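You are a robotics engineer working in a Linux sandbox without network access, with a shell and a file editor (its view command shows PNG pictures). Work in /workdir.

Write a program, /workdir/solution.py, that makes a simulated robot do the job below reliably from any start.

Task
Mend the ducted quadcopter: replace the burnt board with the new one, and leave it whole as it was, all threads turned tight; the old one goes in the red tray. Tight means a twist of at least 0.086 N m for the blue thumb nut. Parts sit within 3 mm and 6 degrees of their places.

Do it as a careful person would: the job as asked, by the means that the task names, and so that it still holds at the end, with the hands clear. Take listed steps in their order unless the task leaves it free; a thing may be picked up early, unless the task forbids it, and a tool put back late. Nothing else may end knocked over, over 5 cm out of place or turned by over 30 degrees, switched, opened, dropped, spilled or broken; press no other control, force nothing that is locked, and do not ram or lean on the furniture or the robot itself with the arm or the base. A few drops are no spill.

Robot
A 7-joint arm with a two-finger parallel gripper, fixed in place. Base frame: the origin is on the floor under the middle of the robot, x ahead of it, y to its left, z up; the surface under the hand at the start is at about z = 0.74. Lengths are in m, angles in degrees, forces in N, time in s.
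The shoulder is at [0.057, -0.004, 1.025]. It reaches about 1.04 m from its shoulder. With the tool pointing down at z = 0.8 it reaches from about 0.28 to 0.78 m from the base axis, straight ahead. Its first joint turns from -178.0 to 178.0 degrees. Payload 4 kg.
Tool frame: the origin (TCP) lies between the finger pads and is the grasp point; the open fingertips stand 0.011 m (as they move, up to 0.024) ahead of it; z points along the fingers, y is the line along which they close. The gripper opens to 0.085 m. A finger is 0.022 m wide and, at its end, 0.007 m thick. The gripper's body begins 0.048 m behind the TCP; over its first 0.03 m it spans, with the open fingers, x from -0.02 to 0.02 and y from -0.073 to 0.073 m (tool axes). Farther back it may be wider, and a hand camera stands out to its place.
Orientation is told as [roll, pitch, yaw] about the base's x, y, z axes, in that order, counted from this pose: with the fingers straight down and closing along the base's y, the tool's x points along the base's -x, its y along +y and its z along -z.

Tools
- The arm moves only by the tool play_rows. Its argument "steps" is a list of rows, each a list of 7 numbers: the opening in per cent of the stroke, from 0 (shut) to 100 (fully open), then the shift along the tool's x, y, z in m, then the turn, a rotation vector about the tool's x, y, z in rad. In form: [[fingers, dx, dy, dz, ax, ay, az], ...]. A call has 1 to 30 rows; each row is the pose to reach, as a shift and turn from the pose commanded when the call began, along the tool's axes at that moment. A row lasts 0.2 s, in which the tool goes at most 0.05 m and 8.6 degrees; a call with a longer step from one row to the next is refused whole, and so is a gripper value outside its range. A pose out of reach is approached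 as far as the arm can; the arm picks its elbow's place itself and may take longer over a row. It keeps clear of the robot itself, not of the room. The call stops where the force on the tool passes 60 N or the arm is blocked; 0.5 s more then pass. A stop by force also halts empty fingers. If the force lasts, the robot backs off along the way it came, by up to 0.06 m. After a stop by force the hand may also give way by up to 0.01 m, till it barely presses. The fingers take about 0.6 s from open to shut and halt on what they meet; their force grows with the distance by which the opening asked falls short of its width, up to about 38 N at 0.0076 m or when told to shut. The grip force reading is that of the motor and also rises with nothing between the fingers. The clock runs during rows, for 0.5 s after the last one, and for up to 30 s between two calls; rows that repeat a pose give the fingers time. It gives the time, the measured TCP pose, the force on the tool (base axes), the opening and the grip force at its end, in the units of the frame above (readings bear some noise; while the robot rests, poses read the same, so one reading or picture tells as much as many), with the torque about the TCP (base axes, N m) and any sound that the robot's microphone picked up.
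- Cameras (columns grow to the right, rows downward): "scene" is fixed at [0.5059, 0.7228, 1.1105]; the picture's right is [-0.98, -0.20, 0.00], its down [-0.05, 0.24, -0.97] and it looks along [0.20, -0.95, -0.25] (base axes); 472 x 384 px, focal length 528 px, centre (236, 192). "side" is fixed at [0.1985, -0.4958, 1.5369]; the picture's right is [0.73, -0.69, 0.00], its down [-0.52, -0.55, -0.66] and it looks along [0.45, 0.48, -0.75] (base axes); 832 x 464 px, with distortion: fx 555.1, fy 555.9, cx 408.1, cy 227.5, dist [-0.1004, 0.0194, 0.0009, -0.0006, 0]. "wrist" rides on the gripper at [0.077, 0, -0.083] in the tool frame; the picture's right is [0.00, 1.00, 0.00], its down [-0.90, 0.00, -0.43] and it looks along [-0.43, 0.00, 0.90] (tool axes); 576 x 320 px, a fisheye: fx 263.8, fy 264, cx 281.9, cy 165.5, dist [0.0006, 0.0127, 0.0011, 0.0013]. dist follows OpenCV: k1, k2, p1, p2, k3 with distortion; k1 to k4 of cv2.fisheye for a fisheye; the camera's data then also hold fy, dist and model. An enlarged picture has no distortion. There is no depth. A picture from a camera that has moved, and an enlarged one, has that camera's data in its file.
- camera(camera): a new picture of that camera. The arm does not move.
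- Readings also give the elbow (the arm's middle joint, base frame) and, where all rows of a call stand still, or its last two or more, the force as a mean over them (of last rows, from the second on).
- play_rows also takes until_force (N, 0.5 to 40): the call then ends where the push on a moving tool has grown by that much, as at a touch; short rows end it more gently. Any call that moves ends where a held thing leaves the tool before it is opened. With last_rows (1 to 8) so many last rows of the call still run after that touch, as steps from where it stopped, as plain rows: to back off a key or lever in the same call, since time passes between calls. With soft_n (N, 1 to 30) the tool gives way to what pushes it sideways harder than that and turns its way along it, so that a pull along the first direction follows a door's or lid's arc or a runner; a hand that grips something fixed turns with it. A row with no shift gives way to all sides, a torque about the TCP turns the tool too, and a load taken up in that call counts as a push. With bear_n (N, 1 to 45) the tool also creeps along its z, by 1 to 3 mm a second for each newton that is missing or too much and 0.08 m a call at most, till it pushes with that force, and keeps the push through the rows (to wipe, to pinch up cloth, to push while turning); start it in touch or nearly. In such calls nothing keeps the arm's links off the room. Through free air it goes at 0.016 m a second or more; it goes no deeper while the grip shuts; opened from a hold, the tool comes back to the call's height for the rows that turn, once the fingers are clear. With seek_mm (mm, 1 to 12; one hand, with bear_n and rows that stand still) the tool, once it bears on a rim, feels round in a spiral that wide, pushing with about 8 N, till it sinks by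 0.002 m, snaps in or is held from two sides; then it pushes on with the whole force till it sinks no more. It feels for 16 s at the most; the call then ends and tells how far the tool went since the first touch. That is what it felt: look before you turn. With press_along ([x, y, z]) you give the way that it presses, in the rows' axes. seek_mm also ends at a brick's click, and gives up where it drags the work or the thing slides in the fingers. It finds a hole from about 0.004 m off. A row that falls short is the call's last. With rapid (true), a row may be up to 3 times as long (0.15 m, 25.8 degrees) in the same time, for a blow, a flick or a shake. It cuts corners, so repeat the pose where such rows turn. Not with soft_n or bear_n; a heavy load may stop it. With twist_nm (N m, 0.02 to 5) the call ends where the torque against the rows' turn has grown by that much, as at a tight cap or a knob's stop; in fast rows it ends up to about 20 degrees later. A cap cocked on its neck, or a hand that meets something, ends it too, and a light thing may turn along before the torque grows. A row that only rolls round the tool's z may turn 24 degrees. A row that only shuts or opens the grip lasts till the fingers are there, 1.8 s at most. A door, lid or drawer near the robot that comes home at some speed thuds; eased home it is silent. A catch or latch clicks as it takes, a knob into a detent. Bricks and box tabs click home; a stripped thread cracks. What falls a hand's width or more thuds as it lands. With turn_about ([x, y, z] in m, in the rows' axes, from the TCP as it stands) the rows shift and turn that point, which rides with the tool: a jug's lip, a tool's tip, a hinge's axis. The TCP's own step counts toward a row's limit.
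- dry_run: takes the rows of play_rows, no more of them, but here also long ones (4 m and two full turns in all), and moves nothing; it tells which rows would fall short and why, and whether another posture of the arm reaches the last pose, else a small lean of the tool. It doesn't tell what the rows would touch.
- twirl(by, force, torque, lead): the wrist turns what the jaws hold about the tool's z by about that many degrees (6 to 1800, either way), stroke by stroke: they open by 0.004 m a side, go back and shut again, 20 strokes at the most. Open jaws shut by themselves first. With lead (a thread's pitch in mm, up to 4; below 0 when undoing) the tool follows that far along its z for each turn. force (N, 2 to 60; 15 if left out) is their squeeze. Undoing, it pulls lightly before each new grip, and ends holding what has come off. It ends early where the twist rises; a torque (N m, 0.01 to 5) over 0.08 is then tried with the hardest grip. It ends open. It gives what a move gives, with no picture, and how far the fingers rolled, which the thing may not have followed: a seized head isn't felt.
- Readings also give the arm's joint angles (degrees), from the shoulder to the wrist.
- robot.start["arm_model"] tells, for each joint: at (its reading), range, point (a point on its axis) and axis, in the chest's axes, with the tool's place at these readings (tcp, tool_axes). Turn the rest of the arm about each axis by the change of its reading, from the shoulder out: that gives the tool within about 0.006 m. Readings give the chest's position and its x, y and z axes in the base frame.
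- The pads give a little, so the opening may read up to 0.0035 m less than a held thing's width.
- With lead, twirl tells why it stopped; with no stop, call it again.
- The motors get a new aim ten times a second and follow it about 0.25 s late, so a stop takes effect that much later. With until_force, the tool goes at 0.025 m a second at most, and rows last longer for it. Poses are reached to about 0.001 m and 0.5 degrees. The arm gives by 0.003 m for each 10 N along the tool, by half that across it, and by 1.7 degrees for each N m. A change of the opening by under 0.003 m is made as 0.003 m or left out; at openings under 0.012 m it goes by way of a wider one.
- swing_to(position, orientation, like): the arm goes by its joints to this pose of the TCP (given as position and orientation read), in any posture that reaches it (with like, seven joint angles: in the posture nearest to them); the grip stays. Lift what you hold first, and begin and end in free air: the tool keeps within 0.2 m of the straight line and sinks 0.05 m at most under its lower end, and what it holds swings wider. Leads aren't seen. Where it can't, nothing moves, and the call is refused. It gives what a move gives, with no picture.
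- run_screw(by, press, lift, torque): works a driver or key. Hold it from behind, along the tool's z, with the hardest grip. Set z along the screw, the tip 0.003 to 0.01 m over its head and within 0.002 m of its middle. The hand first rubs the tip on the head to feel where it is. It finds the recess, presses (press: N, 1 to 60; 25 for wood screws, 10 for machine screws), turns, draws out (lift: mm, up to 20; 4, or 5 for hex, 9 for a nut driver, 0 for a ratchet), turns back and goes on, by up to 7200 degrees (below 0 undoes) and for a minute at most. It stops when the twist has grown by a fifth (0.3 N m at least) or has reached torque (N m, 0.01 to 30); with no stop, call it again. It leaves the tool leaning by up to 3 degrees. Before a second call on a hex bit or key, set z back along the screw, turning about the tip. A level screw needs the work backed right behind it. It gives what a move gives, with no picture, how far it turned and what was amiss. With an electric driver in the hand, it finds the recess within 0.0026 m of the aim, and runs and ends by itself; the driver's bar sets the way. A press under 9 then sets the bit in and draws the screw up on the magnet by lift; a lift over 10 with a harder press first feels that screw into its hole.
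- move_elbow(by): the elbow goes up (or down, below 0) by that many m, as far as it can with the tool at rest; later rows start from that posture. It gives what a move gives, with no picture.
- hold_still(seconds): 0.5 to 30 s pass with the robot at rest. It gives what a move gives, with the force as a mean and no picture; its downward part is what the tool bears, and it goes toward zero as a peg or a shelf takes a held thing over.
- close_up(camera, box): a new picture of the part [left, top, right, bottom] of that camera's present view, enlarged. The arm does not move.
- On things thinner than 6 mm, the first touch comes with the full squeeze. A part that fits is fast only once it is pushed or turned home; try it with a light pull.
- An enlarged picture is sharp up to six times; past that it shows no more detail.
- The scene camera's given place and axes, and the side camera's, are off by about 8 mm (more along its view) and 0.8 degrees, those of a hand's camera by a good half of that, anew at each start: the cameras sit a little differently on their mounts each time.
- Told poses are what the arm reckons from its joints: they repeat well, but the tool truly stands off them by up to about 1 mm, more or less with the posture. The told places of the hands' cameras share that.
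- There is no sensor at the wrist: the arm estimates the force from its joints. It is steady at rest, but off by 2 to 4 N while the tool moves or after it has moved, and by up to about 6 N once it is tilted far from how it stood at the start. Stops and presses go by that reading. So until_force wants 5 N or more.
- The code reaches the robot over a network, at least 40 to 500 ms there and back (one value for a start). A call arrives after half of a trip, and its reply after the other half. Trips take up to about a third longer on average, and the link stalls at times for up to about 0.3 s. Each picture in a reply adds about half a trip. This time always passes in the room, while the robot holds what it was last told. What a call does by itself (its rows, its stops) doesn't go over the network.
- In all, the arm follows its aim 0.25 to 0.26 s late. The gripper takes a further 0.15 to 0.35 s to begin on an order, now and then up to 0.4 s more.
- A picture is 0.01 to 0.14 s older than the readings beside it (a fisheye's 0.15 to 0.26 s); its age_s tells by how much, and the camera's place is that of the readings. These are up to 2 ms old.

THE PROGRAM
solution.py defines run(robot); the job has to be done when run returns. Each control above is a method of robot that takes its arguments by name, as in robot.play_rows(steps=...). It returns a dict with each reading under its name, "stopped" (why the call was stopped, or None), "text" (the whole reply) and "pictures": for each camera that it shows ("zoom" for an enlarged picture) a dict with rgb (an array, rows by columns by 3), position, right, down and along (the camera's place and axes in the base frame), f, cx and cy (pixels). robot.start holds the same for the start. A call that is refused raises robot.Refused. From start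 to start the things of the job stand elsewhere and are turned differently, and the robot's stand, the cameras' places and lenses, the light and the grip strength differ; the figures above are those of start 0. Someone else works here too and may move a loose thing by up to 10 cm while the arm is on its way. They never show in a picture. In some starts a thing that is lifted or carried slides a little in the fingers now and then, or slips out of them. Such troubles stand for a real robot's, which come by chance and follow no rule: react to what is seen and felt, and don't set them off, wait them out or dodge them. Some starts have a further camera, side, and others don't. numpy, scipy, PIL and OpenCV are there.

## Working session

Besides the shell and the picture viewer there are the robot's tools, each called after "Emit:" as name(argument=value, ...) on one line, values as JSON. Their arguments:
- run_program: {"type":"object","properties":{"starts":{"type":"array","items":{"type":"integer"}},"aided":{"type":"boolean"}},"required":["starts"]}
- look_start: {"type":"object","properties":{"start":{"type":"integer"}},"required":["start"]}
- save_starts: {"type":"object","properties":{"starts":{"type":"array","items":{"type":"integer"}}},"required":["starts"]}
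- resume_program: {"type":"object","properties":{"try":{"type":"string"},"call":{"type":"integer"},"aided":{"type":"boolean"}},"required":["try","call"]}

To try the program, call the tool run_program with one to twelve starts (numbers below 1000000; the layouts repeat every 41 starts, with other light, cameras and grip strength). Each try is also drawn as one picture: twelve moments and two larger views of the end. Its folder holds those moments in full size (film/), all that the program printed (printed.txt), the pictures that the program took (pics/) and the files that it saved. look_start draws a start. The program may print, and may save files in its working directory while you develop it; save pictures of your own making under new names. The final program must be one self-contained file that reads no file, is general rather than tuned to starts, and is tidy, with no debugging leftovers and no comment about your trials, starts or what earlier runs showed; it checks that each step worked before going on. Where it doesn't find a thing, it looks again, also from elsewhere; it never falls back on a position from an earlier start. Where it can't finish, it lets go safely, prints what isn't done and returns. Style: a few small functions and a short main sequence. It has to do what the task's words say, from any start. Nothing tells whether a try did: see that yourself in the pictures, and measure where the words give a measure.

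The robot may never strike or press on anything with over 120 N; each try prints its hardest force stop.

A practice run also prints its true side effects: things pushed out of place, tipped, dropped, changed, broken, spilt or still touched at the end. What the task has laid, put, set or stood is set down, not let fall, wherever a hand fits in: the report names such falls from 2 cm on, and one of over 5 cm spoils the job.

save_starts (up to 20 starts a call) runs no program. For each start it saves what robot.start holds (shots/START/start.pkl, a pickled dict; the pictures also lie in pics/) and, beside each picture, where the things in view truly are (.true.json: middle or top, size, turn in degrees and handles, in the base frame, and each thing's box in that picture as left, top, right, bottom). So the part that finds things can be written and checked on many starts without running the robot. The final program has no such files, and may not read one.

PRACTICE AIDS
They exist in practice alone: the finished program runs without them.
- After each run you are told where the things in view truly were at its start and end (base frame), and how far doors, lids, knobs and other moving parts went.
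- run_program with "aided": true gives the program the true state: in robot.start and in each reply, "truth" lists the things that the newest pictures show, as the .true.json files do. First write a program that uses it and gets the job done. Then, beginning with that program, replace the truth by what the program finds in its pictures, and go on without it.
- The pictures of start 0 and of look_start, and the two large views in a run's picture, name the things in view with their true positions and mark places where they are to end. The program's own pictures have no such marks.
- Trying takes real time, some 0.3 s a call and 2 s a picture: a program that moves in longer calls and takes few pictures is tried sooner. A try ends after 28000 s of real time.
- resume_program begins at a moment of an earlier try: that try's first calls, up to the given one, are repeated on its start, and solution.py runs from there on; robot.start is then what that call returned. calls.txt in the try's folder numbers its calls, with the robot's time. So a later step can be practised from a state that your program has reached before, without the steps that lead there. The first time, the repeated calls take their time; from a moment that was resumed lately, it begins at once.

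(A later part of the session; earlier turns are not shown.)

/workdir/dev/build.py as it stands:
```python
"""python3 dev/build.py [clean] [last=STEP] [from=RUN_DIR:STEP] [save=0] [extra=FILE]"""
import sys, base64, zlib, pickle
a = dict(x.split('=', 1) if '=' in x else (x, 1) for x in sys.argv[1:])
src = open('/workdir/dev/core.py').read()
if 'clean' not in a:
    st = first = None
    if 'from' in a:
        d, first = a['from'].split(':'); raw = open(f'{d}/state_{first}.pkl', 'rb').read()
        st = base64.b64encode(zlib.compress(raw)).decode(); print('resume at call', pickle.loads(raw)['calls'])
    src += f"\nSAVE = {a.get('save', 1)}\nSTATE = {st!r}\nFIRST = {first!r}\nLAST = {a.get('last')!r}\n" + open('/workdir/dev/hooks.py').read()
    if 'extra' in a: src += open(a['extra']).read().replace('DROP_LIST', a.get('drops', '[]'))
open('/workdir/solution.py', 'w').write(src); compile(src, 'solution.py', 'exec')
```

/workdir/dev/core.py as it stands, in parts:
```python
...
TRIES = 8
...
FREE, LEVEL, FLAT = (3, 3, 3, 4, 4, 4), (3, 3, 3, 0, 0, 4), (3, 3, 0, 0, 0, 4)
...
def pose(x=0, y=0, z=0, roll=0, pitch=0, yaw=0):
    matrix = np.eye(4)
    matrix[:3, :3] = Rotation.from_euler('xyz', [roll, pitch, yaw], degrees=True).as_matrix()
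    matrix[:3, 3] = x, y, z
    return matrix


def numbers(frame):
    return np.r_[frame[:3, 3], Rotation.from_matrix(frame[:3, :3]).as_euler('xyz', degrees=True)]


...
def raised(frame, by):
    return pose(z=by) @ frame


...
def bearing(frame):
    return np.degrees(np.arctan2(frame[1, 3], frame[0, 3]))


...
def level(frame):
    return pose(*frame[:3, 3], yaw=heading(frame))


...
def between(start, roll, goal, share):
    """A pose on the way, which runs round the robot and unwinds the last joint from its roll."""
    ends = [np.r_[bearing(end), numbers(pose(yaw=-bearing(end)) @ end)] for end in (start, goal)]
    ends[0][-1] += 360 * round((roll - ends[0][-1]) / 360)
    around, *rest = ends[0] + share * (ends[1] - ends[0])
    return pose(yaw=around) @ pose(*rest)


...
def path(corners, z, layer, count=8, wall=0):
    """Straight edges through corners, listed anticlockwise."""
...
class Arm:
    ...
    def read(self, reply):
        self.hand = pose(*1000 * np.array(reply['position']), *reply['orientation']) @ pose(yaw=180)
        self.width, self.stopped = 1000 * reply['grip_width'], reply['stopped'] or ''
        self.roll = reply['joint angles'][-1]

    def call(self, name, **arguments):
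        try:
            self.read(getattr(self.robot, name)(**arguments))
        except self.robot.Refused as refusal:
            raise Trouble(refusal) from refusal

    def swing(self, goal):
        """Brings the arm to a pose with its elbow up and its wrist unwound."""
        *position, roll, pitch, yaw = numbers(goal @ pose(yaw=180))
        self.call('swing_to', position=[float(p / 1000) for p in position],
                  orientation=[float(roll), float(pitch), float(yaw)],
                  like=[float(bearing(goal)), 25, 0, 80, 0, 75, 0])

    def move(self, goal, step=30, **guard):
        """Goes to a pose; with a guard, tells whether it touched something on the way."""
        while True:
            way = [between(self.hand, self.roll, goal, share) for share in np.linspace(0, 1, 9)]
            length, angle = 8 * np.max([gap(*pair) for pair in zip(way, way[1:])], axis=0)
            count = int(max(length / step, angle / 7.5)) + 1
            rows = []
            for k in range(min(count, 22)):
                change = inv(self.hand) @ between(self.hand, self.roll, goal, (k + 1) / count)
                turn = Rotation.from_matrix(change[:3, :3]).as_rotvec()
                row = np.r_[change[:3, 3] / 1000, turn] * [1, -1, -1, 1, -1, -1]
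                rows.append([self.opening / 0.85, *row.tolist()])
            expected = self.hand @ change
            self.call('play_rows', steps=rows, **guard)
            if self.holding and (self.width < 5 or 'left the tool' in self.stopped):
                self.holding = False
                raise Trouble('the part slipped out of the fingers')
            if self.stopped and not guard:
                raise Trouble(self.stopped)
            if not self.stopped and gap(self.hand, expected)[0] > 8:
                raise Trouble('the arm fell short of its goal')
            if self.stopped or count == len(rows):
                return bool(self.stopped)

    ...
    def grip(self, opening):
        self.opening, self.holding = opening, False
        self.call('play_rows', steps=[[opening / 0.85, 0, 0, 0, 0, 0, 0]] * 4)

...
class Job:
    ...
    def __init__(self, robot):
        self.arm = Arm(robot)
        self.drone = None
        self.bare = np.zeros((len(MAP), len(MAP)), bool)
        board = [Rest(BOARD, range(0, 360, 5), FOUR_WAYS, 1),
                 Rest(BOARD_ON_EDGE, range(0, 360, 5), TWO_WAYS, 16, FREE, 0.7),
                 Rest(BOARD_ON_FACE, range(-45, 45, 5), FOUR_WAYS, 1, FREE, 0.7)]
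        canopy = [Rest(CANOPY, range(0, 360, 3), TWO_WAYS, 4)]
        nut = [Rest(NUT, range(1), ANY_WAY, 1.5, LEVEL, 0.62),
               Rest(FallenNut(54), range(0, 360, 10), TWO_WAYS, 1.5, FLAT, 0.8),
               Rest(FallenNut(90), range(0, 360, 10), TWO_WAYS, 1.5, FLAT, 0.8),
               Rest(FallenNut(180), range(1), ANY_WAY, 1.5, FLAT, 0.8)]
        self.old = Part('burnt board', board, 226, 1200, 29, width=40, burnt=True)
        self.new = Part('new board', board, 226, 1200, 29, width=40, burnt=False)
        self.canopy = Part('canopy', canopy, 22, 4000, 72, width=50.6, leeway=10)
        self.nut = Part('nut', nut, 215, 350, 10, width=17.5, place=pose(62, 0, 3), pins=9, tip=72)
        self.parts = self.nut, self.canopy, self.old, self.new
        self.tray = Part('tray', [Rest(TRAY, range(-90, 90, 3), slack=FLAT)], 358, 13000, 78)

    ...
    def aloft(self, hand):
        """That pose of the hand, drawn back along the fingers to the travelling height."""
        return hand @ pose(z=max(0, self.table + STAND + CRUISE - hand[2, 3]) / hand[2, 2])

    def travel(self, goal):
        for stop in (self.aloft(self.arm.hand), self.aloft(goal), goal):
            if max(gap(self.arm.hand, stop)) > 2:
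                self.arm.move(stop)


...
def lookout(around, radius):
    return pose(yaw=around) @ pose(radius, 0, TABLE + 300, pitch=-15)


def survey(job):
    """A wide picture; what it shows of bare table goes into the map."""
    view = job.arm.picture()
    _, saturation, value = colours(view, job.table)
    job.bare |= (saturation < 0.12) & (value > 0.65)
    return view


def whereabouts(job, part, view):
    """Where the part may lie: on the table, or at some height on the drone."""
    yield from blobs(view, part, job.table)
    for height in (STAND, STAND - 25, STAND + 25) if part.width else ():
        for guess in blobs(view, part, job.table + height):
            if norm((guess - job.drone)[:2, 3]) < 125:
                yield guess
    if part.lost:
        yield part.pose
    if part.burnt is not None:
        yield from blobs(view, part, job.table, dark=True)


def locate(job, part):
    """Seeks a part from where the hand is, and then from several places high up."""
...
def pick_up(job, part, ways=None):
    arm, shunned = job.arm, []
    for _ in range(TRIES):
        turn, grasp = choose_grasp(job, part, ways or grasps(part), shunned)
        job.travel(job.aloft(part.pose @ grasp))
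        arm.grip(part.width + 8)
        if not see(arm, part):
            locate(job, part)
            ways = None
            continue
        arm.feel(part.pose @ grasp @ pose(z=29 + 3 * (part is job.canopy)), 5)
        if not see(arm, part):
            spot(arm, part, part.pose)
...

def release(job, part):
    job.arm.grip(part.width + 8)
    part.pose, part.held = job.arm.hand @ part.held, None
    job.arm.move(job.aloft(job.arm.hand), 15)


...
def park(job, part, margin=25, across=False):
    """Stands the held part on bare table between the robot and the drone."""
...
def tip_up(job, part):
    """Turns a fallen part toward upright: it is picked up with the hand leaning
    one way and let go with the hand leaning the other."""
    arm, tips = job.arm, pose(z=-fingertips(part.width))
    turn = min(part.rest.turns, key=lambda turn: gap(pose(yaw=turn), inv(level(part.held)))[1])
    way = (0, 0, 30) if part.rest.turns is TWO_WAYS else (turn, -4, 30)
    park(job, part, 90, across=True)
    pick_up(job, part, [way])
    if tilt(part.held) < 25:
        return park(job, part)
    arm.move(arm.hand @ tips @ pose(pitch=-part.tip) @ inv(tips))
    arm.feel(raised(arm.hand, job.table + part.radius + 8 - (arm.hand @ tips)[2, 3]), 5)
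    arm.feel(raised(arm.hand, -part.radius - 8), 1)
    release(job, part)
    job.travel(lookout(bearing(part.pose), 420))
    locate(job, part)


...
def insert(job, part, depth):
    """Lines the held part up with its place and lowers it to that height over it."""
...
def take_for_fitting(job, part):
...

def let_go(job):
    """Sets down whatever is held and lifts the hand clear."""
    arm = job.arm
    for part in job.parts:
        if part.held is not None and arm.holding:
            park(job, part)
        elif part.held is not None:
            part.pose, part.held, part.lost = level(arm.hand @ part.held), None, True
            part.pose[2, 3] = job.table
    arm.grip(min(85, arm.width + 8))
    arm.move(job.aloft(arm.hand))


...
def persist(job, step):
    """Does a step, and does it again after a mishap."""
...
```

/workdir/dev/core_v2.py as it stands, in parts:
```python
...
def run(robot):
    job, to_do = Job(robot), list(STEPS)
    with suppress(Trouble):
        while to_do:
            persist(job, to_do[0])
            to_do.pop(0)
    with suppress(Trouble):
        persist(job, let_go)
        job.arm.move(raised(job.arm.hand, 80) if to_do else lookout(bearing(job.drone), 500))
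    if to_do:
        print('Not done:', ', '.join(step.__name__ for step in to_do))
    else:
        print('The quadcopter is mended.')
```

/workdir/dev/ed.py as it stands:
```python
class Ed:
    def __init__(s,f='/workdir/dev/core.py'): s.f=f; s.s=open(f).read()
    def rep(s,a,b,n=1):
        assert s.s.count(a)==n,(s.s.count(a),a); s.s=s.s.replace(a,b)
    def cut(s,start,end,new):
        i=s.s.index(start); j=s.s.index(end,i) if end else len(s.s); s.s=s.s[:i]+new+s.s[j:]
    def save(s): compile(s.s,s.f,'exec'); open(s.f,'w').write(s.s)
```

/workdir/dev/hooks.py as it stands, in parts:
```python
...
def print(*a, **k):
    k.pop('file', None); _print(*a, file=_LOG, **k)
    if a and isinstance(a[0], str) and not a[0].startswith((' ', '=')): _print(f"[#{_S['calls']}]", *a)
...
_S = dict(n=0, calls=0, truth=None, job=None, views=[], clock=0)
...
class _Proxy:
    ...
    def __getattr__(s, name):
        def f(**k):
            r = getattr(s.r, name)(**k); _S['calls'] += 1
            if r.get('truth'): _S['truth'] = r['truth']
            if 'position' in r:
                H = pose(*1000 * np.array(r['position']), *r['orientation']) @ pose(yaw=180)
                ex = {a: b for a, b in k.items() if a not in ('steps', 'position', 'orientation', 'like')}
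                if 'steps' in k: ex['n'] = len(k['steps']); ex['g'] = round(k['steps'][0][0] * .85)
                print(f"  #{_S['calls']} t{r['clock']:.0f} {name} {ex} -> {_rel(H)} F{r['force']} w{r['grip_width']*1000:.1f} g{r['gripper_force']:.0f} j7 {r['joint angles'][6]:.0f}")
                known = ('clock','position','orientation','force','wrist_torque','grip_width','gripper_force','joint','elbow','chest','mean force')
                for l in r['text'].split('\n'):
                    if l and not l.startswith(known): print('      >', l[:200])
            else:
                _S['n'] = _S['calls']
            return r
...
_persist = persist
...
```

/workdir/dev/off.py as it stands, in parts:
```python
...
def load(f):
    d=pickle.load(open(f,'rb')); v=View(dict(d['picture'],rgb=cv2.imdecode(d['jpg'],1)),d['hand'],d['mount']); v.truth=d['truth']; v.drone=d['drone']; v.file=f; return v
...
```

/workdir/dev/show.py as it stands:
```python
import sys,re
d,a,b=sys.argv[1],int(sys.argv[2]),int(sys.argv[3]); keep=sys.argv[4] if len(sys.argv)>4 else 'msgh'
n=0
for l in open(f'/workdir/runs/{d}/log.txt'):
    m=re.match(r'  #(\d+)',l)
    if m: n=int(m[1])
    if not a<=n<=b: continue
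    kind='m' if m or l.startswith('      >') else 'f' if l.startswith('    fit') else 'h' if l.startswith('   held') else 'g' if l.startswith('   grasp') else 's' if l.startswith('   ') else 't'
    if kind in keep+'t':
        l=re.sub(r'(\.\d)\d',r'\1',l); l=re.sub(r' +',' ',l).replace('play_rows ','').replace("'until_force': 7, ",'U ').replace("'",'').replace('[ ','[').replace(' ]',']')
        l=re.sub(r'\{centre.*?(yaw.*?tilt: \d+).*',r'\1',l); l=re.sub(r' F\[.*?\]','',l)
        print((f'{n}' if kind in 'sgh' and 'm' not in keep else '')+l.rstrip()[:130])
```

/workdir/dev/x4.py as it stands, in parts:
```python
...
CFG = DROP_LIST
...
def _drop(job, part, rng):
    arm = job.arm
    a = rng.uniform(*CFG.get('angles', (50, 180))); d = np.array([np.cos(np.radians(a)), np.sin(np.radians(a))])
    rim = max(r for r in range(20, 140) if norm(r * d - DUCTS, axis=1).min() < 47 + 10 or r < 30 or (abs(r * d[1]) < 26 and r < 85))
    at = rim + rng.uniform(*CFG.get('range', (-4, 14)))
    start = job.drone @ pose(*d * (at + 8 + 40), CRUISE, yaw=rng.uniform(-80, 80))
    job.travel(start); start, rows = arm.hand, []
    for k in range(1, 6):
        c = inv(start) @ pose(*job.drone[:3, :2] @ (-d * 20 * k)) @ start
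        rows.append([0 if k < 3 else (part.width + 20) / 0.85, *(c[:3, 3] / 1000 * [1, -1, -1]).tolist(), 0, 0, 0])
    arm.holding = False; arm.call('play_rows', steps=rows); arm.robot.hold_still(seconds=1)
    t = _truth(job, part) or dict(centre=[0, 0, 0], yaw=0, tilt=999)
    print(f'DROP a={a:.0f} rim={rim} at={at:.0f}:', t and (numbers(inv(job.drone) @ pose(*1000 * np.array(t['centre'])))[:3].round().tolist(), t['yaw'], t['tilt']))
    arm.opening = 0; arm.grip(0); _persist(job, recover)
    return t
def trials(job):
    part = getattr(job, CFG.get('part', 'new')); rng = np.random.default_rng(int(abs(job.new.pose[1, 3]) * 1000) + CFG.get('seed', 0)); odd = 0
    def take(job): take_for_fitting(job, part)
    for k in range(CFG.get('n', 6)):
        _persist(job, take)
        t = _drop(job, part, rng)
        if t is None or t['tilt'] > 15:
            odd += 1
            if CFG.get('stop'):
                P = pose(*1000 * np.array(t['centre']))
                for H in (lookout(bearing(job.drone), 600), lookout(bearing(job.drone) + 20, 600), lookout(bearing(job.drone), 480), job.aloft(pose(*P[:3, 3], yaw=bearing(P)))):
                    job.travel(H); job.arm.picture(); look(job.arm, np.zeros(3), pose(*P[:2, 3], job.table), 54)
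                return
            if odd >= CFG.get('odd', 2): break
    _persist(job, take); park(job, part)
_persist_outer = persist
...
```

Emit:
run_program(starts=[0,1,2,4,5,8,10,11,12,13,14,15], aided=true)

```text
start 0: the program ran to its end; ended at 728 s after 391 calls; force stops 0; side effects: none; picture: runs/026_start0/film.png
truly, at the start (base frame, m): new board middle [0.686, 0.071, 0.744], turned 150.0 degrees; orange canopy middle [0.663, -0.065, 0.802], turned -90.0 degrees; blue thumb nut middle [0.722, -0.065, 0.797], turned -90.0 degrees; red tray top [0.62, -0.315, 0.743], turned -90.0 degrees; antistatic pad middle [0.61, 0.155, 0.744], turned -90.0 degrees
truly, at the end (base frame, m): new board middle [0.481, -0.066, 0.76], turned -98.0 degrees; orange canopy middle [0.663, -0.065, 0.802], turned -90.0 degrees; blue thumb nut middle [0.722, -0.065, 0.797], turned -90.0 degrees; red tray top [0.62, -0.315, 0.743], turned -90.0 degrees; antistatic pad middle [0.61, 0.155, 0.744], turned -90.0 degrees; red tray middle [0.62, -0.315, 0.752], turned -90.0 degrees; leaflet middle [0.923, 0.044, 0.873], turned -93.0 degrees
[#43] DROP a=139 rim=135 at=139: ([-661.0, 66.0, -787.0], 0, 999)
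[#136] take: the arm fell short of its goal
[#169] take: the arm fell short of its goal
[#202] take: the arm fell short of its goal
[#235] take: the arm fell short of its goal
[#275] take: the arm fell short of its goal
[#315] take: the arm fell short of its goal
[#349] take: the arm fell short of its goal
[#382] take: the arm fell short of its goal
[#391] Not done: trials

start 1: the program ran to its end; ended at 379 s after 223 calls; force stops 0; side effects: none; picture: runs/026_start1/film.png
truly, at the start (base frame, m): new board middle [0.668, 0.173, 0.744], turned 16.0 degrees; orange canopy middle [0.663, 0.035, 0.802], turned -90.0 degrees; blue thumb nut middle [0.722, 0.035, 0.797], turned -90.0 degrees; red tray top [0.62, -0.215, 0.743], turned -90.0 degrees; red tray middle [0.62, -0.215, 0.752], turned -90.0 degrees; antistatic pad middle [0.61, 0.255, 0.744], turned -90.0 degrees
truly, at the end (base frame, m): new board middle [0.722, 0.18, 0.744], turned -136.0 degrees; orange canopy middle [0.663, 0.035, 0.802], turned -90.0 degrees; blue thumb nut middle [0.722, 0.035, 0.797], turned -90.0 degrees; red tray top [0.62, -0.215, 0.743], turned -90.0 degrees; antistatic pad middle [0.611, 0.257, 0.744], turned -91.0 degrees; leaflet middle [0.923, 0.024, 0.873], turned -97.0 degrees; red tray middle [0.62, -0.215, 0.752], turned -90.0 degrees
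[#45] DROP a=148 rim=131 at=132: ([-215.0, 97.0, -42.0], -177.0, 0)
[#72] DROP a=104 rim=106 at=119: ([27.0, 132.0, -42.0], 21.0, 0)
[#94] DROP a=123 rim=132 at=130: ([-125.0, 218.0, -42.0], 37.0, 0)
[#117] DROP a=73 rim=113 at=109: ([-7.0, 122.0, -26.0], -53.0, 90)
[#179] DROP a=104 rim=107 at=118: ([62.0, 146.0, -42.0], -136.0, 180)
[#199] take: the arm fell short of its goal
[#202] take: the arm fell short of its goal
[#205] take: the arm fell short of its goal
[#208] take: the arm fell short of its goal
[#211] take: the arm fell short of its goal
[#214] take: the arm fell short of its goal
[#217] take: the arm fell short of its goal
[#220] take: the arm fell short of its goal
[#223] Not done: trials

start 2: the program ran to its end; ended at 624 s after 394 calls; force stops 0; side effects: none; picture: runs/026_start2/film.png
truly, at the start (base frame, m): new board middle [0.604, 0.169, 0.744], turned 60.0 degrees; orange canopy middle [0.663, 0.035, 0.802], turned -90.0 degrees; blue thumb nut middle [0.722, 0.035, 0.797], turned -90.0 degrees; red tray top [0.62, -0.215, 0.743], turned -90.0 degrees; red tray middle [0.62, -0.215, 0.752], turned -90.0 degrees
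truly, at the end (base frame, m): new board middle [0.481, 0.036, 0.76], turned -175.0 degrees; orange canopy middle [0.663, 0.035, 0.802], turned -90.0 degrees; blue thumb nut middle [0.722, 0.035, 0.797], turned -90.0 degrees; red tray top [0.62, -0.215, 0.743], turned -90.0 degrees; antistatic pad middle [0.61, 0.255, 0.744], turned -90.0 degrees; red tray middle [0.62, -0.215, 0.752], turned -90.0 degrees; leaflet middle [0.938, 0.043, 0.873], turned -86.0 degrees
[#46] DROP a=70 rim=118 at=129: ([16.0, 133.0, -42.0], 39.0, 0)
[#69] DROP a=87 rim=80 at=88: ([6.0, 79.0, 2.0], -127.0, 0)
[#93] DROP a=99 rim=97 at=97: ([25.0, 145.0, -42.0], 58.0, 0)
[#116] DROP a=149 rim=130 at=133: ([-211.0, 47.0, -42.0], 125.0, 0)
[#155] DROP a=144 rim=134 at=133: ([-660.0, -37.0, -786.0], 0, 999)
[#242] take: the arm fell short of its goal
[#275] take: the arm fell short of its goal
[#316] take: the arm fell short of its goal
[#317] take: the arm fell short of its goal
[#318] take: the arm fell short of its goal
[#319] take: the arm fell short of its goal
[#352] take: the arm fell short of its goal
[#385] take: the arm fell short of its goal
[#394] Not done: trials

start 4: the program ran to its end; ended at 80 s after 47 calls; force stops 0; side effects: none; picture: runs/026_start4/film.png
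truly, at the start (base frame, m): new board middle [0.402, 0.322, 0.744], turned -142.0 degrees; orange canopy middle [0.613, 0.235, 0.802], turned -90.0 degrees; blue thumb nut middle [0.672, 0.235, 0.797], turned -90.0 degrees; red tray top [0.57, -0.015, 0.743], turned -90.0 degrees; antistatic pad middle [0.56, 0.455, 0.744], turned -90.0 degrees
truly, at the end (base frame, m): new board middle [0.431, 0.235, 0.744], turned -62.0 degrees; orange canopy middle [0.613, 0.235, 0.802], turned -90.0 degrees; blue thumb nut middle [0.672, 0.235, 0.797], turned -90.0 degrees; red tray top [0.57, -0.015, 0.743], turned -90.0 degrees; antistatic pad middle [0.56, 0.455, 0.744], turned -90.0 degrees; red tray middle [0.57, -0.015, 0.752], turned -90.0 degrees
[#47] Not done: trials

start 5: the program ran to its end; ended at 920 s after 514 calls; force stops 0; side effects: none; picture: runs/026_start5/film.png
truly, at the start (base frame, m): new board middle [0.727, 0.192, 0.744], turned 152.0 degrees; orange canopy middle [0.663, -0.015, 0.802], turned -90.0 degrees; blue thumb nut middle [0.722, -0.015, 0.797], turned -90.0 degrees; red tray top [0.62, -0.265, 0.743], turned -90.0 degrees; red tray middle [0.62, -0.265, 0.752], turned -90.0 degrees
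truly, at the end (base frame, m): new board middle [0.517, 0.093, 0.744], turned 10.0 degrees; orange canopy middle [0.663, -0.015, 0.802], turned -90.0 degrees; blue thumb nut middle [0.722, -0.015, 0.797], turned -90.0 degrees; red tray top [0.62, -0.265, 0.743], turned -90.0 degrees; antistatic pad middle [0.61, 0.205, 0.744], turned -90.0 degrees; red tray middle [0.62, -0.265, 0.752], turned -90.0 degrees; leaflet middle [0.934, -0.111, 0.873], turned -94.0 degrees
[#42] DROP a=139 rim=135 at=139: ([-216.0, 46.0, -43.0], -85.0, 0)
[#87] DROP a=77 rim=105 at=117: ([-661.0, 13.0, -787.0], 0, 999)
[#192] DROP a=175 rim=85 at=84: ([-661.0, 13.0, -787.0], 0, 999)
[#246] take: the arm fell short of its goal
[#283] take: the arm fell short of its goal
[#320] take: the arm fell short of its goal
[#357] take: the arm fell short of its goal
[#394] take: the arm fell short of its goal
[#427] take: the arm fell short of its goal
[#464] take: the arm fell short of its goal
[#501] take: the arm fell short of its goal
[#514] Not done: trials

start 8: the program ran to its end; ended at 297 s after 157 calls; force stops 0; side effects: rp board is still touched; picture: runs/026_start8/film.png
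truly, at the start (base frame, m): new board middle [0.675, 0.066, 0.744], turned 148.0 degrees; orange canopy middle [0.713, -0.065, 0.802], turned -90.0 degrees; blue thumb nut middle [0.772, -0.065, 0.797], turned -90.0 degrees; red tray top [0.67, -0.315, 0.743], turned -90.0 degrees; red tray middle [0.67, -0.315, 0.752], turned -90.0 degrees
truly, at the end (base frame, m): new board middle [0.467, -0.079, 0.883], turned 82.0 degrees; orange canopy middle [0.713, -0.065, 0.802], turned -90.0 degrees; blue thumb nut middle [0.772, -0.065, 0.797], turned -90.0 degrees; red tray top [0.67, -0.315, 0.743], turned -90.0 degrees; red tray middle [0.67, -0.315, 0.752], turned -90.0 degrees; antistatic pad middle [0.66, 0.155, 0.744], turned -90.0 degrees
[#43] DROP a=144 rim=134 at=143: ([-228.0, 147.0, -43.0], 169.0, 180)
[#115] take: the arm fell short of its goal
[#116] take: the arm fell short of its goal
[#117] take: the arm fell short of its goal
[#118] take: the arm fell short of its goal
[#119] take: the arm fell short of its goal
[#120] take: the arm fell short of its goal
[#154] take: the arm fell short of its goal
[#155] take: the arm fell short of its goal
[#157] Not done: trials

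start 10: the program ran to its end; ended at 160 s after 105 calls; force stops 0; side effects: none; picture: runs/026_start10/film.png
truly, at the start (base frame, m): new board middle [0.576, 0.322, 0.744], turned 8.0 degrees; orange canopy middle [0.713, 0.085, 0.802], turned -90.0 degrees; blue thumb nut middle [0.772, 0.085, 0.797], turned -90.0 degrees; red tray top [0.67, -0.165, 0.743], turned -90.0 degrees; red tray middle [0.67, -0.165, 0.752], turned -90.0 degrees
truly, at the end (base frame, m): new board middle [0.531, 0.084, 0.744], turned -81.0 degrees; orange canopy middle [0.713, 0.085, 0.802], turned -90.0 degrees; blue thumb nut middle [0.772, 0.085, 0.797], turned -90.0 degrees; red tray top [0.67, -0.165, 0.743], turned -90.0 degrees; antistatic pad middle [0.66, 0.305, 0.744], turned -90.0 degrees; red tray middle [0.67, -0.165, 0.752], turned -90.0 degrees; leaflet middle [0.935, -0.043, 0.873], turned -95.0 degrees
[#43] DROP a=166 rim=107 at=108: ([-72.0, 25.0, 5.0], -100.0, 15)
[#105] Not done: trials

start 11: the program ran to its end; ended at 802 s after 377 calls; force stops 0; side effects: none; picture: runs/026_start11/film.png
truly, at the start (base frame, m): new board middle [0.771, 0.08, 0.744], turned 130.0 degrees; orange canopy middle [0.663, -0.065, 0.802], turned -90.0 degrees; blue thumb nut middle [0.722, -0.065, 0.797], turned -90.0 degrees; red tray top [0.62, -0.315, 0.743], turned -90.0 degrees; red tray middle [0.62, -0.315, 0.752], turned -90.0 degrees
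truly, at the end (base frame, m): new board middle [0.482, -0.063, 0.76], turned -97.0 degrees; orange canopy middle [0.663, -0.065, 0.802], turned -90.0 degrees; blue thumb nut middle [0.722, -0.065, 0.797], turned -90.0 degrees; red tray top [0.62, -0.315, 0.743], turned -90.0 degrees; antistatic pad middle [0.611, 0.157, 0.744], turned -91.0 degrees; red tray middle [0.62, -0.315, 0.752], turned -90.0 degrees; leaflet middle [0.949, -0.042, 0.873], turned -92.0 degrees
[#45] DROP a=120 rim=129 at=136: ([-85.0, 206.0, -35.0], 129.0, 0)
[#67] DROP a=179 rim=84 at=96: ([-200.0, 2.0, -43.0], -103.0, 180)
[#137] take: the arm fell short of its goal
[#170] take: the arm fell short of its goal
[#203] take: the arm fell short of its goal
[#236] take: the arm fell short of its goal
[#269] take: the arm fell short of its goal
[#302] take: the arm fell short of its goal
[#335] take: the arm fell short of its goal
[#368] take: the arm fell short of its goal
[#377] Not done: trials

start 12: the program ran to its end; ended at 392 s after 188 calls; force stops 0; side effects: rp board is still touched; picture: runs/026_start12/film.png
truly, at the start (base frame, m): new board middle [0.566, -0.092, 0.744], turned 78.0 degrees; orange canopy middle [0.713, -0.065, 0.802], turned -90.0 degrees; blue thumb nut middle [0.772, -0.065, 0.797], turned -90.0 degrees; red tray top [0.67, -0.315, 0.743], turned -90.0 degrees
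truly, at the end (base frame, m): new board middle [0.466, -0.081, 0.887], turned -98.0 degrees; orange canopy middle [0.713, -0.065, 0.802], turned -90.0 degrees; blue thumb nut middle [0.772, -0.065, 0.797], turned -90.0 degrees; red tray top [0.67, -0.315, 0.743], turned -90.0 degrees; red tray middle [0.67, -0.315, 0.752], turned -90.0 degrees; antistatic pad middle [0.66, 0.155, 0.744], turned -90.0 degrees
[#63] DROP a=171 rim=95 at=107: ([-709.0, 70.0, -787.0], 0, 999)
[#146] take: the arm fell short of its goal
[#147] take: the arm fell short of its goal
[#148] take: the arm fell short of its goal
[#149] take: the arm fell short of its goal
[#150] take: the arm fell short of its goal
[#151] take: the arm fell short of its goal
[#185] take: the arm fell short of its goal
[#186] take: the arm fell short of its goal
[#188] Not done: trials

start 13: the program ran to its end; ended at 761 s after 447 calls; force stops 0; side effects: none; picture: runs/026_start13/film.png
truly, at the start (base frame, m): new board middle [0.459, 0.029, 0.744], turned 175.0 degrees; orange canopy middle [0.663, -0.065, 0.802], turned -90.0 degrees; blue thumb nut middle [0.722, -0.065, 0.797], turned -90.0 degrees; red tray top [0.62, -0.315, 0.743], turned -90.0 degrees; red tray middle [0.62, -0.315, 0.752], turned -90.0 degrees; antistatic pad middle [0.61, 0.155, 0.744], turned -90.0 degrees
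truly, at the end (base frame, m): new board middle [0.48, -0.063, 0.744], turned -97.0 degrees; orange canopy middle [0.663, -0.065, 0.802], turned -90.0 degrees; blue thumb nut middle [0.722, -0.065, 0.797], turned -90.0 degrees; red tray top [0.62, -0.315, 0.743], turned -90.0 degrees; antistatic pad middle [0.61, 0.155, 0.744], turned -90.0 degrees; red tray middle [0.62, -0.315, 0.752], turned -90.0 degrees
[#43] DROP a=86 rim=83 at=82: ([-6.0, 144.0, -43.0], 30.0, 0)
[#65] DROP a=171 rim=97 at=107: ([-211.0, 76.0, -27.0], 55.0, 90)
[#120] DROP a=140 rim=135 at=143: ([-212.0, -11.0, -43.0], 129.0, 0)
[#169] DROP a=103 rim=105 at=107: ([33.0, 130.0, -27.0], 75.0, 90)
[#205] take: the arm fell short of its goal
[#238] take: the arm fell short of its goal
[#271] take: the arm fell short of its goal
[#304] take: the arm fell short of its goal
[#337] take: the arm fell short of its goal
[#339] take: the part slipped out of the fingers
[#380] DROP a=85 rim=87 at=94: ([-12.0, 102.0, -27.0], -80.0, 90)
[#447] The quadcopter is mended.

start 14: the program ran to its end; ended at 786 s after 454 calls; force stops 0; side effects: none; picture: runs/026_start14/film.png
truly, at the start (base frame, m): new board middle [0.748, 0.243, 0.744], turned 121.0 degrees; orange canopy middle [0.663, 0.085, 0.802], turned -90.0 degrees; blue thumb nut middle [0.722, 0.085, 0.797], turned -90.0 degrees; red tray top [0.62, -0.165, 0.743], turned -90.0 degrees; red tray middle [0.62, -0.165, 0.752], turned -90.0 degrees
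truly, at the end (base frame, m): new board middle [0.503, 0.1, 0.744], turned 1.0 degrees; orange canopy middle [0.663, 0.085, 0.802], turned -90.0 degrees; blue thumb nut middle [0.722, 0.085, 0.797], turned -90.0 degrees; red tray top [0.62, -0.165, 0.743], turned -90.0 degrees; red tray middle [0.62, -0.165, 0.752], turned -90.0 degrees; antistatic pad middle [0.61, 0.307, 0.744], turned -88.0 degrees; leaflet middle [0.93, 0.121, 0.873], turned -83.0 degrees
[#38] take: the part slipped out of the fingers
[#59] DROP a=179 rim=84 at=89: ([-67.0, -2.0, 15.0], 91.0, 35)
[#100] DROP a=108 rim=114 at=125: ([-660.0, -87.0, -787.0], 0, 999)
[#183] take: the arm fell short of its goal
[#186] take: the part slipped out of the fingers
[#208] DROP a=131 rim=135 at=134: ([-17.0, 164.0, -43.0], -81.0, 0)
[#238] DROP a=134 rim=136 at=132: ([-78.0, 84.0, 4.0], 116.0, 0)
[#275] DROP a=90 rim=66 at=79: ([-2.0, 56.0, 1.0], 145.0, 0)
[#299] DROP a=138 rim=135 at=146: ([-164.0, 114.0, -43.0], 129.0, 180)
[#343] take: the arm fell short of its goal
[#344] take: the arm fell short of its goal
[#368] take: the part slipped out of the fingers
[#400] take: the arm fell short of its goal
[#401] take: the arm fell short of its goal
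[#418] take: the part slipped out of the fingers
[#450] take: the arm fell short of its goal
[#451] take: the arm fell short of its goal
[#454] Not done: trials

start 15: the program ran to its end; ended at 66 s after 40 calls; force stops 0; side effects: none; picture: runs/026_start15/film.png
truly, at the start (base frame, m): new board middle [0.564, 0.119, 0.744], turned 89.0 degrees; orange canopy middle [0.663, -0.015, 0.802], turned -90.0 degrees; blue thumb nut middle [0.722, -0.015, 0.797], turned -90.0 degrees; red tray top [0.62, -0.265, 0.743], turned -90.0 degrees; red tray middle [0.62, -0.265, 0.752], turned -90.0 degrees; leaflet middle [0.861, -0.001, 0.873], turned -85.0 degrees
truly, at the end (base frame, m): new board middle [0.568, 0.119, 0.744], turned 92.0 degrees; orange canopy middle [0.663, -0.015, 0.802], turned -90.0 degrees; blue thumb nut middle [0.722, -0.015, 0.797], turned -90.0 degrees; red tray top [0.62, -0.265, 0.743], turned -90.0 degrees; antistatic pad middle [0.61, 0.205, 0.744], turned -90.0 degrees; leaflet middle [0.861, -0.001, 0.873], turned -85.0 degrees; red tray middle [0.62, -0.265, 0.752], turned -90.0 degrees
[#40] Not done: trials
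```

```bash
cd /workdir; awk '/#66 /,/#137 /' runs/026_start0/log.txt | grep -v "^    fit" | grep -B1 -A1 "      >\|grasp" | cut -c1-230 | tail -32; echo; awk '/#194 /,/#200 /' runs/026_start1/log.txt | grep -v "^    fit" | cut -c1-260
```

```text
  #71 t118 play_rows {'until_force': 7, 'n': 12, 'g': 0} -> [-243.94  -12.74  -23.39    0.2     0.3    79.2 ] F[2.0, 2.3, 2.2] w40.1 g37 j7 55
      > stopped in row 11: the force on the tool changed by as much as was asked; the commanded pose now lies on the row's line, as far along as the tool got
  #72 t120 play_rows {'n': 4, 'g': 48} -> [-243.84  -12.74  -23.39    0.2     0.3    79.1 ] F[2.1, 2.2, 2.2] w48.8 g0 j7 55
  #73 t122 play_rows {'n': 7, 'g': 48} -> [-244.05  -12.94   68.21    0.2     0.3    79.1 ] F[1.7, 1.5, 0.0] w48.8 g0 j7 65
   grasp new board [ 7.27  0.   26.02  0.   30.    0.  ] clear 65.6 reach 305.2 twist 89
  #74 t123 play_rows {'n': 4, 'g': 48} -> [-232.24   44.94   67.61   -0.1    30.1    79.2 ] F[2.0, 1.5, 2.9] w48.8 g0 j7 27
--
  #86 t150 play_rows {'until_force': 7, 'n': 19, 'g': 0} -> [-247.99  -37.43  -18.59   -0.1   -60.4    79.3 ] F[4.2, -0.3, 0.1] w40.1 g37 j7 110
      > stopped in row 5: the force on the tool changed by as much as was asked; the commanded pose now lies on the row's line, as far along as the tool got
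  #87 t152 play_rows {'n': 4, 'g': 48} -> [-247.89  -37.23  -18.49   -0.5   -60.     79.7 ] F[3.9, -0.3, -0.1] w48.8 g0 j7 110
--
   new board seen rest1 [416.03 -84.83 739.42   0.08   3.14  79.48] {'centre': [0.416, -0.082, 0.76], 'yaw': -11.0, 'tilt': 90, 'foot_top_z': [0.74, 0.78]}
   grasp new board [ 0.    0.   38.54  0.    0.    0.  ] clear 78.1 reach 343.5 twist 91
  #104 t175 play_rows {'n': 12, 'g': 48} -> [-243.14  -12.04   66.61    0.2     2.7    79.4 ] F[2.7, 0.2, 1.9] w48.8 g0 j7 122
--
  #117 t197 play_rows {'until_force': 7, 'n': 12, 'g': 0} -> [-244.14  -12.34   -8.39   -0.3    -0.2    79.5 ] F[2.6, 0.6, 2.6] w40.1 g38 j7 142
      > stopped in row 12: the force on the tool changed by as much as was asked; the commanded pose now lies on the row's line, as far along as the tool got
  #118 t199 play_rows {'n': 4, 'g': 48} -> [-244.14  -12.34   -8.39   -0.3    -0.2    79.5 ] F[2.4, 0.6, 2.1] w48.8 g0 j7 142
  #119 t201 play_rows {'n': 6, 'g': 48} -> [-244.35  -12.94   67.91   -0.3    -0.2    79.5 ] F[1.2, 2.2, 0.6] w48.8 g0 j7 132
   grasp new board [11.27  0.   41.02  0.   30.    0.  ] clear 64.1 reach 307.9 twist 88
  #120 t202 play_rows {'n': 5, 'g': 48} -> [-233.55   40.54   68.11    0.1    30.3    79.3 ] F[2.8, 0.3, 3.6] w48.8 g0 j7 97
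--
   new board seen rest1 [417.14 -74.95 738.76  -0.05  -2.62  79.54] {'centre': [0.417, -0.074, 0.76], 'yaw': -11.0, 'tilt': 90, 'foot_top_z': [0.74, 0.78]}
   grasp new board [11.27  0.   41.02  0.   30.    0.  ] clear 65.4 reach 314.7 twist 88
  #126 t211 play_rows {'n': 3, 'g': 48} -> [-230.42   58.73   67.71   -0.2    37.8    79.  ] F[3.4, 3.5, 3.0] w48.8 g0 j7 90
--
  #136 t227 play_rows {'n': 13, 'g': 0} -> [-244.05  -17.94    7.31    0.2   -26.     79.4 ] F[1.1, 0.1, 0.2] w40.1 g38 j7 176
      > out of reach, approached as far as the arm can: row 9 (row 9: joint 1, 7 at its end (1 is at the shoulder); short by 0.003 m and 6.0 degrees)
take: the arm fell short of its goal
```

```bash
cd /workdir; python3 dev/show.py 026_start0 119 137 | cut -c1-120;  python3 dev/show.py 026_start1 179 200 | cut -c1-120; grep -h "out of reach" runs/026_*/log.txt | sed 's/.*(row [0-9]*: //; s/short by.*//' | sort | uniq -c | sort -rn | head; python3 - <<'E'
import pickle,numpy as np
s=pickle.load(open('/workdir/shots/0/start.pkl','rb')); m=s['arm_model']
for k,v in m.items(): print(k,v)
E
```

```text
 #119 t201 {n: 6, g: 48} -> [-244.3 -12.9 67.9 -0.3 -0.2 79.5] w48.8 g0 j7 132
 grasp new board [11.2 0. 41.0 0. 30. 0.] clear 64.1 reach 307.9 twist 88
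 #120 t202 {n: 5, g: 48} -> [-233.5 40.5 68.1 0.1 30.3 79.3] w48.8 g0 j7 97
 #121 t204 {n: 4, g: 48} -> [-233.5 40.5 68.4 0.1 30.1 79.3] w48.8 g0 j7 97
 new board seen rest1 [415.8 -81.1 739.2 -0.0 8.0 79.3] yaw: -11.0, tilt: 90
 #123 t208 {U n: 12, g: 48} -> [-238.0 18.0 14.3 -0.2 37.9 79.] w48.8 g0 j7 94
 new board NOT seen rest1 yaw: -11.0, tilt: 90
 new board seen rest1 [417.1 -74.9 738.7 -0.0 -2.6 79.5] yaw: -11.0, tilt: 90
 grasp new board [11.2 0. 41.0 0. 30. 0.] clear 65.4 reach 314.7 twist 88
 #126 t211 {n: 3, g: 48} -> [-230.4 58.7 67.7 -0.2 37.8 79.] w48.8 g0 j7 90
 #127 t212 {n: 2, g: 48} -> [-234.8 37.6 68.2 0.1 27.5 79.6] w48.8 g0 j7 99
 #128 t214 {n: 4, g: 48} -> [-234.7 37.5 68.3 0.1 27.7 79.5] w48.8 g0 j7 99
 new board seen rest1 [417.3 -73.3 738.8 0.0 -3.0 79.1] yaw: -11.0, tilt: 90
 #130 t217 {U n: 11, g: 48} -> [-238.7 13.2 19.4 -0. 27.2 79.] w48.8 g0 j7 103
 new board seen rest1 [417.0 -75.3 738.7 0. 0. 79.5] yaw: -11.0, tilt: 90
 #132 t219 {U n: 4, g: 48} -> [-240.3 6.2 3.4 -0.1 29.6 79.4] w48.8 g0 j7 102
 #133 t221 {U n: 6, g: 48} -> [-242.3 0.9 -7.1 0.3 30.2 79.6] w48.8 g0 j7 103
 #134 t223 {n: 4, g: 0} -> [-242.2 1.1 -6.8 0.2 30.2 79.5] w40.1 g38 j7 103
 #135 t225 {n: 5, g: 0} -> [-241.8 1.3 11.3 0.2 30.2 79.5] w40.1 g37 j7 102
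 held [10.4 -0.9 -41.2 -0.1 -30.2 -0.] was [10.4 -0.9 -41.2 -0.1 -30.2 -0.] NOT seen
 #136 t227 {n: 13, g: 0} -> [-244.0 -17.9 7.3 0.2 -26. 79.4] w40.1 g38 j7 176
 > out of reach, approached as far as the arm can: row 9 (row 9: joint 1, 7 at its end (1 is at the shoulder); short by 
take: the arm fell short of its goal
 #137 t229 {n: 3, g: 0} -> [-249.8 -46.3 67.5 0.3 -25.9 79.4] w40.1 g38 j7 174
 #180 t321 {n: 4, g: 0} -> [-16.0 63.8 68.5 0.1 -0.1 73.7] w0.0 g24 j7 29
 #181 t323 {n: 4, g: 8} -> [-16.0 63.8 68.5 0.1 -0.1 73.7] w7.9 g0 j7 29
 #182 t324 {n: 1, g: 8} -> [-16.0 63.8 68.5 0.1 -0.1 73.7] w7.9 g0 j7 29
 new board NOT seen rest0 yaw: -136.0, tilt: 180
 new board NOT seen rest0 yaw: -136.0, tilt: 180
 new board NOT seen rest0 yaw: -136.0, tilt: 180
 new board NOT seen rest0 yaw: -136.0, tilt: 180
 new board NOT seen rest0 yaw: -136.0, tilt: 180
 new board NOT seen rest0 yaw: -136.0, tilt: 180
 #190 t334 {n: 10, g: 8} -> [-59.7 -3.3 253.3 0.2 -15.1 2.9] w7.9 g0 j7 -33
 new board NOT seen rest0 yaw: -136.0, tilt: 180
 new board NOT seen rest0 yaw: -136.0, tilt: 180
 new board NOT seen rest0 yaw: -136.0, tilt: 180
 new board NOT seen rest0 yaw: -136.0, tilt: 180
 new board NOT seen rest0 yaw: -136.0, tilt: 180
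 new board NOT seen rest0 yaw: -136.0, tilt: 180
 new board seen rest2 [722.1 180.0 738.6 0. 0. 43.3] yaw: -136.0, tilt: 180
 grasp new board [0. 0. 23.7 0. 0. 0.] clear 5.8 reach 34.9 twist 29
 #199 t346 {n: 10, g: 8} -> [56.7 136.4 76.6 -0.2 -0.5 41.6] w7.9 g0 j7 5
 > out of reach, approached as far as the arm can: row 10 (row 10: joint 1 at its end (1 is at the shoulder); short by 0
take: the arm fell short of its goal
 #200 t348 {n: 4, g: 16} -> [56.6 136.7 76.7 -0.2 -0.5 41.7] w16.1 g0 j7 5
     68 joint 1, 7 at its end (1 is at the shoulder); 
      9 joint 1 at its end (1 is at the shoulder); 
      5 joint 1, 6, 7 at its end (1 is at the shoulder); 
      2 joint 4 at its end (1 is at the shoulder); 
at [-38.32, 24.59, -63.73, 90.62, 22.36, 78.77, 152.28]
range [[-175.0, 175.0], [-126.0, 126.0], [-175.0, 175.0], [2.0, 145.0], [-175.0, 175.0], [-117.0, 117.0], [-175.0, 175.0]]
point [[0.06, 0.0, -0.1284], [0.0567, -0.0042, 0.0], [0.1214, -0.0635, 0.1913], [0.1877, -0.1123, 0.385], [0.3664, -0.0117, 0.3469], [0.4583, 0.0368, 0.3264], [0.4583, 0.037, 0.1589]]
axis [[0.0, 0.0, 1.0], [0.62, 0.7846, 0.0], [-0.3265, 0.258, -0.9093], [-0.3653, 0.8529, 0.3731], [-0.8682, -0.4567, 0.1939], [-0.4656, 0.885, -0.0001], [-0.0008, -0.0002, 1.0]]
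slides [False, False, False, False, False, False, False]
tcp [0.4584, 0.0371, 0.0169]
tool_axes [[-1.0, -0.0005, -0.0008], [-0.0005, 1.0, 0.0002], [0.0008, 0.0002, -1.0]]
```

```bash
cd /workdir; cat > /tmp/e.py <<'E'
import sys; sys.path.insert(0,'/workdir/dev')
from ed import Ed
e=Ed()
e.rep("TWO_WAYS, 16, FREE, 0.7)","TWO_WAYS, 16, LEVEL, 0.7)")
e.rep("""        let_go(job)
    with suppress(Trouble):
""","""        persist(job, let_go)
""")
e.rep("""def survey(job):""",'''def unwind(job):
    """Goes high up and puts the arm's joints back into their plain posture."""
    arm, goal = job.arm, lookout(bearing(job.arm.hand), 460)
    for stop in (job.aloft(arm.hand), raised(job.aloft(arm.hand), 60), goal):
        with suppress(Trouble):
            arm.move(stop)
    if arm.hand[2, 3] > job.table + 160:
        with suppress(Trouble):
            arm.swing(goal)


def survey(job):''')
e.rep("""    job.travel(lookout(bearing(part.pose), 420))
    locate(job, part)
""","""    unwind(job)
    locate(job, part)
""")
e.save()
e=Ed('/workdir/dev/hooks.py')
e.rep("j7 {r['joint angles'][6]:.0f}","j{[round(a) for a in r['joint angles']]}")
e.save()
e=Ed('/workdir/dev/x4.py')
e.cut("    def take(job):","    _persist(job, take); park",'''    def take(job): take_for_fitting(job, part)
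    def drop(job):
        take(job); _S['t'] = _drop(job, part, rng)
    for k in range(CFG.get('n', 6)):
        _persist(job, drop); _persist(job, recover)
        odd += _S['t']['tilt'] > 15
        if odd >= CFG.get('odd', 2): break
''')
e.rep("_persist(job, recover)\n    return t","let_go(job)\n    return t")
e.rep("_persist(job, take); park(job, part)","_persist(job, lambda job: (take(job), park(job, part)))")
e.save()
E
python3 /tmp/e.py; grep -n "def let_go" -A26 dev/core.py; grep -n "def find_drone" -A8 dev/core.py
```

```text
1005:def let_go(job):
1006-    """Sets down whatever is held and lifts the hand clear."""
1007-    arm = job.arm
1008-    for part in job.parts:
1009-        if part.held is not None and arm.holding:
1010-            park(job, part)
1011-        elif part.held is not None:
1012-            part.pose, part.held, part.lost = level(arm.hand @ part.held), None, True
1013-            part.pose[2, 3] = job.table
1014-    arm.grip(min(85, arm.width + 8))
1015-    arm.move(job.aloft(arm.hand))
1016-
1017-
1018-def recover(job):
1019-    let_go(job)
1020-    for part in job.parts:
1021-        if part.lost:
1022-            locate(job, part)
1023-
1024-
1025-def persist(job, step):
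1026-    """Does a step, and does it again after a mishap."""
1027-    for attempt in range(TRIES):
1028-        try:
1029-            if attempt:
1030-                recover(job)
1031-            return step(job)
609:def find_drone(job):
610-    arm, first = job.arm, bearing(job.arm.hand)
611-    whole = Part('quadcopter', [Rest(WHOLE, range(0, 360, 3))], 22, 4000, 72)
612-    with suppress(Trouble):
613-        arm.swing(lookout(first, 500))
614-    for around in first + np.array([0, 30, -30, 60, -60, 100, -100]):
615-        arm.move(lookout(np.clip(around, -170, 170), 500))
616-        for guess in blobs(survey(job), whole, TABLE + STAND):
617-            if spot(arm, whole, guess) and (frame := seek_frame(arm, whole.pose)) is not None:
```

```bash
cd /workdir; cat > /tmp/e.py <<'E'
import sys; sys.path.insert(0,'/workdir/dev')
from ed import Ed
e=Ed()
e.cut("def unwind(job):","def survey(job):",'''def unwind(job):
    """Goes high up and straightens the arm out, if its shoulder has wound itself up."""
    arm, goal = job.arm, lookout(bearing(job.arm.hand), 460)
    if max(abs(arm.joints[0] - bearing(arm.hand)), abs(arm.joints[2])) < 50:
        return
    for stop in (job.aloft(arm.hand), raised(job.aloft(arm.hand), 60), goal):
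        with suppress(Trouble):
            arm.move(stop)
    if arm.hand[2, 3] > job.table + 160:
        arm.swing(goal)


''')
e.rep("        self.roll = reply['joint angles'][-1]\n","        self.joints = reply['joint angles']\n")
e.rep("""        while True:
            way = [between(self.hand, self.roll, goal, share) for share in np.linspace(0, 1, 9)]
""","""        while True:
            roll = self.joints[-1]
            way = [between(self.hand, roll, goal, share) for share in np.linspace(0, 1, 9)]
""")
e.rep("between(self.hand, self.roll, goal, (k + 1) / count)","between(self.hand, roll, goal, (k + 1) / count)")
e.rep('''        """Brings the arm to a pose with its elbow up and its wrist unwound."""
        *position, roll, pitch, yaw = numbers(goal @ pose(yaw=180))
        self.call('swing_to', position=[float(p / 1000) for p in position],
                  orientation=[float(roll), float(pitch), float(yaw)],
                  like=[float(bearing(goal)), 25, 0, 80, 0, 75, 0])
''','''        """Brings the arm to a pose with its elbow up and its wrist unwound, where it can."""
        *position, roll, pitch, yaw = numbers(goal @ pose(yaw=180))
        with suppress(Trouble):
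            self.call('swing_to', position=[float(p / 1000) for p in position],
                      orientation=[float(roll), float(pitch), float(yaw)],
                      like=[float(bearing(goal)), 25, 0, 80, 0, 75, 0])
''')
e.rep("""    with suppress(Trouble):
        arm.swing(lookout(first, 500))
""","""    arm.swing(lookout(first, 500))
""")
e.rep("""    release(job, part)
    unwind(job)
    locate(job, part)
""","""    part.lost = True
    release(job, part)
    job.travel(lookout(bearing(part.pose), 460))
    locate(job, part)
""")
e.rep("        yield part.pose\n","        yield pose(*part.pose[:2, 3], job.table)\n")
e.rep("""        if part.held is not None and arm.holding:
            park(job, part)
        elif part.held is not None:
            part.pose, part.held, part.lost = level(arm.hand @ part.held), None, True
            part.pose[2, 3] = job.table
    arm.grip(min(85, arm.width + 8))
""","""        if part.held is not None and arm.holding:
            unwind(job)
            park(job, part)
        elif part.held is not None:
            part.pose, part.held, part.lost = arm.hand @ part.held, None, True
    arm.grip(min(85, arm.width + 8))
    unwind(job)
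""")
e.rep("""    for _ in range(TRIES):
        turn, grasp = choose_grasp""","""    for _ in range(TRIES):
        unwind(job)
        turn, grasp = choose_grasp""")
e.save()
e=Ed('/workdir/dev/x2.py'); e.rep("s.roll","s.joints[-1]",2); e.save()
E
python3 /tmp/e.py; python3 dev/build.py extra=dev/x4.py "drops=dict(n=6,odd=3,seed=1)" && echo ok
```

```text
ok
```

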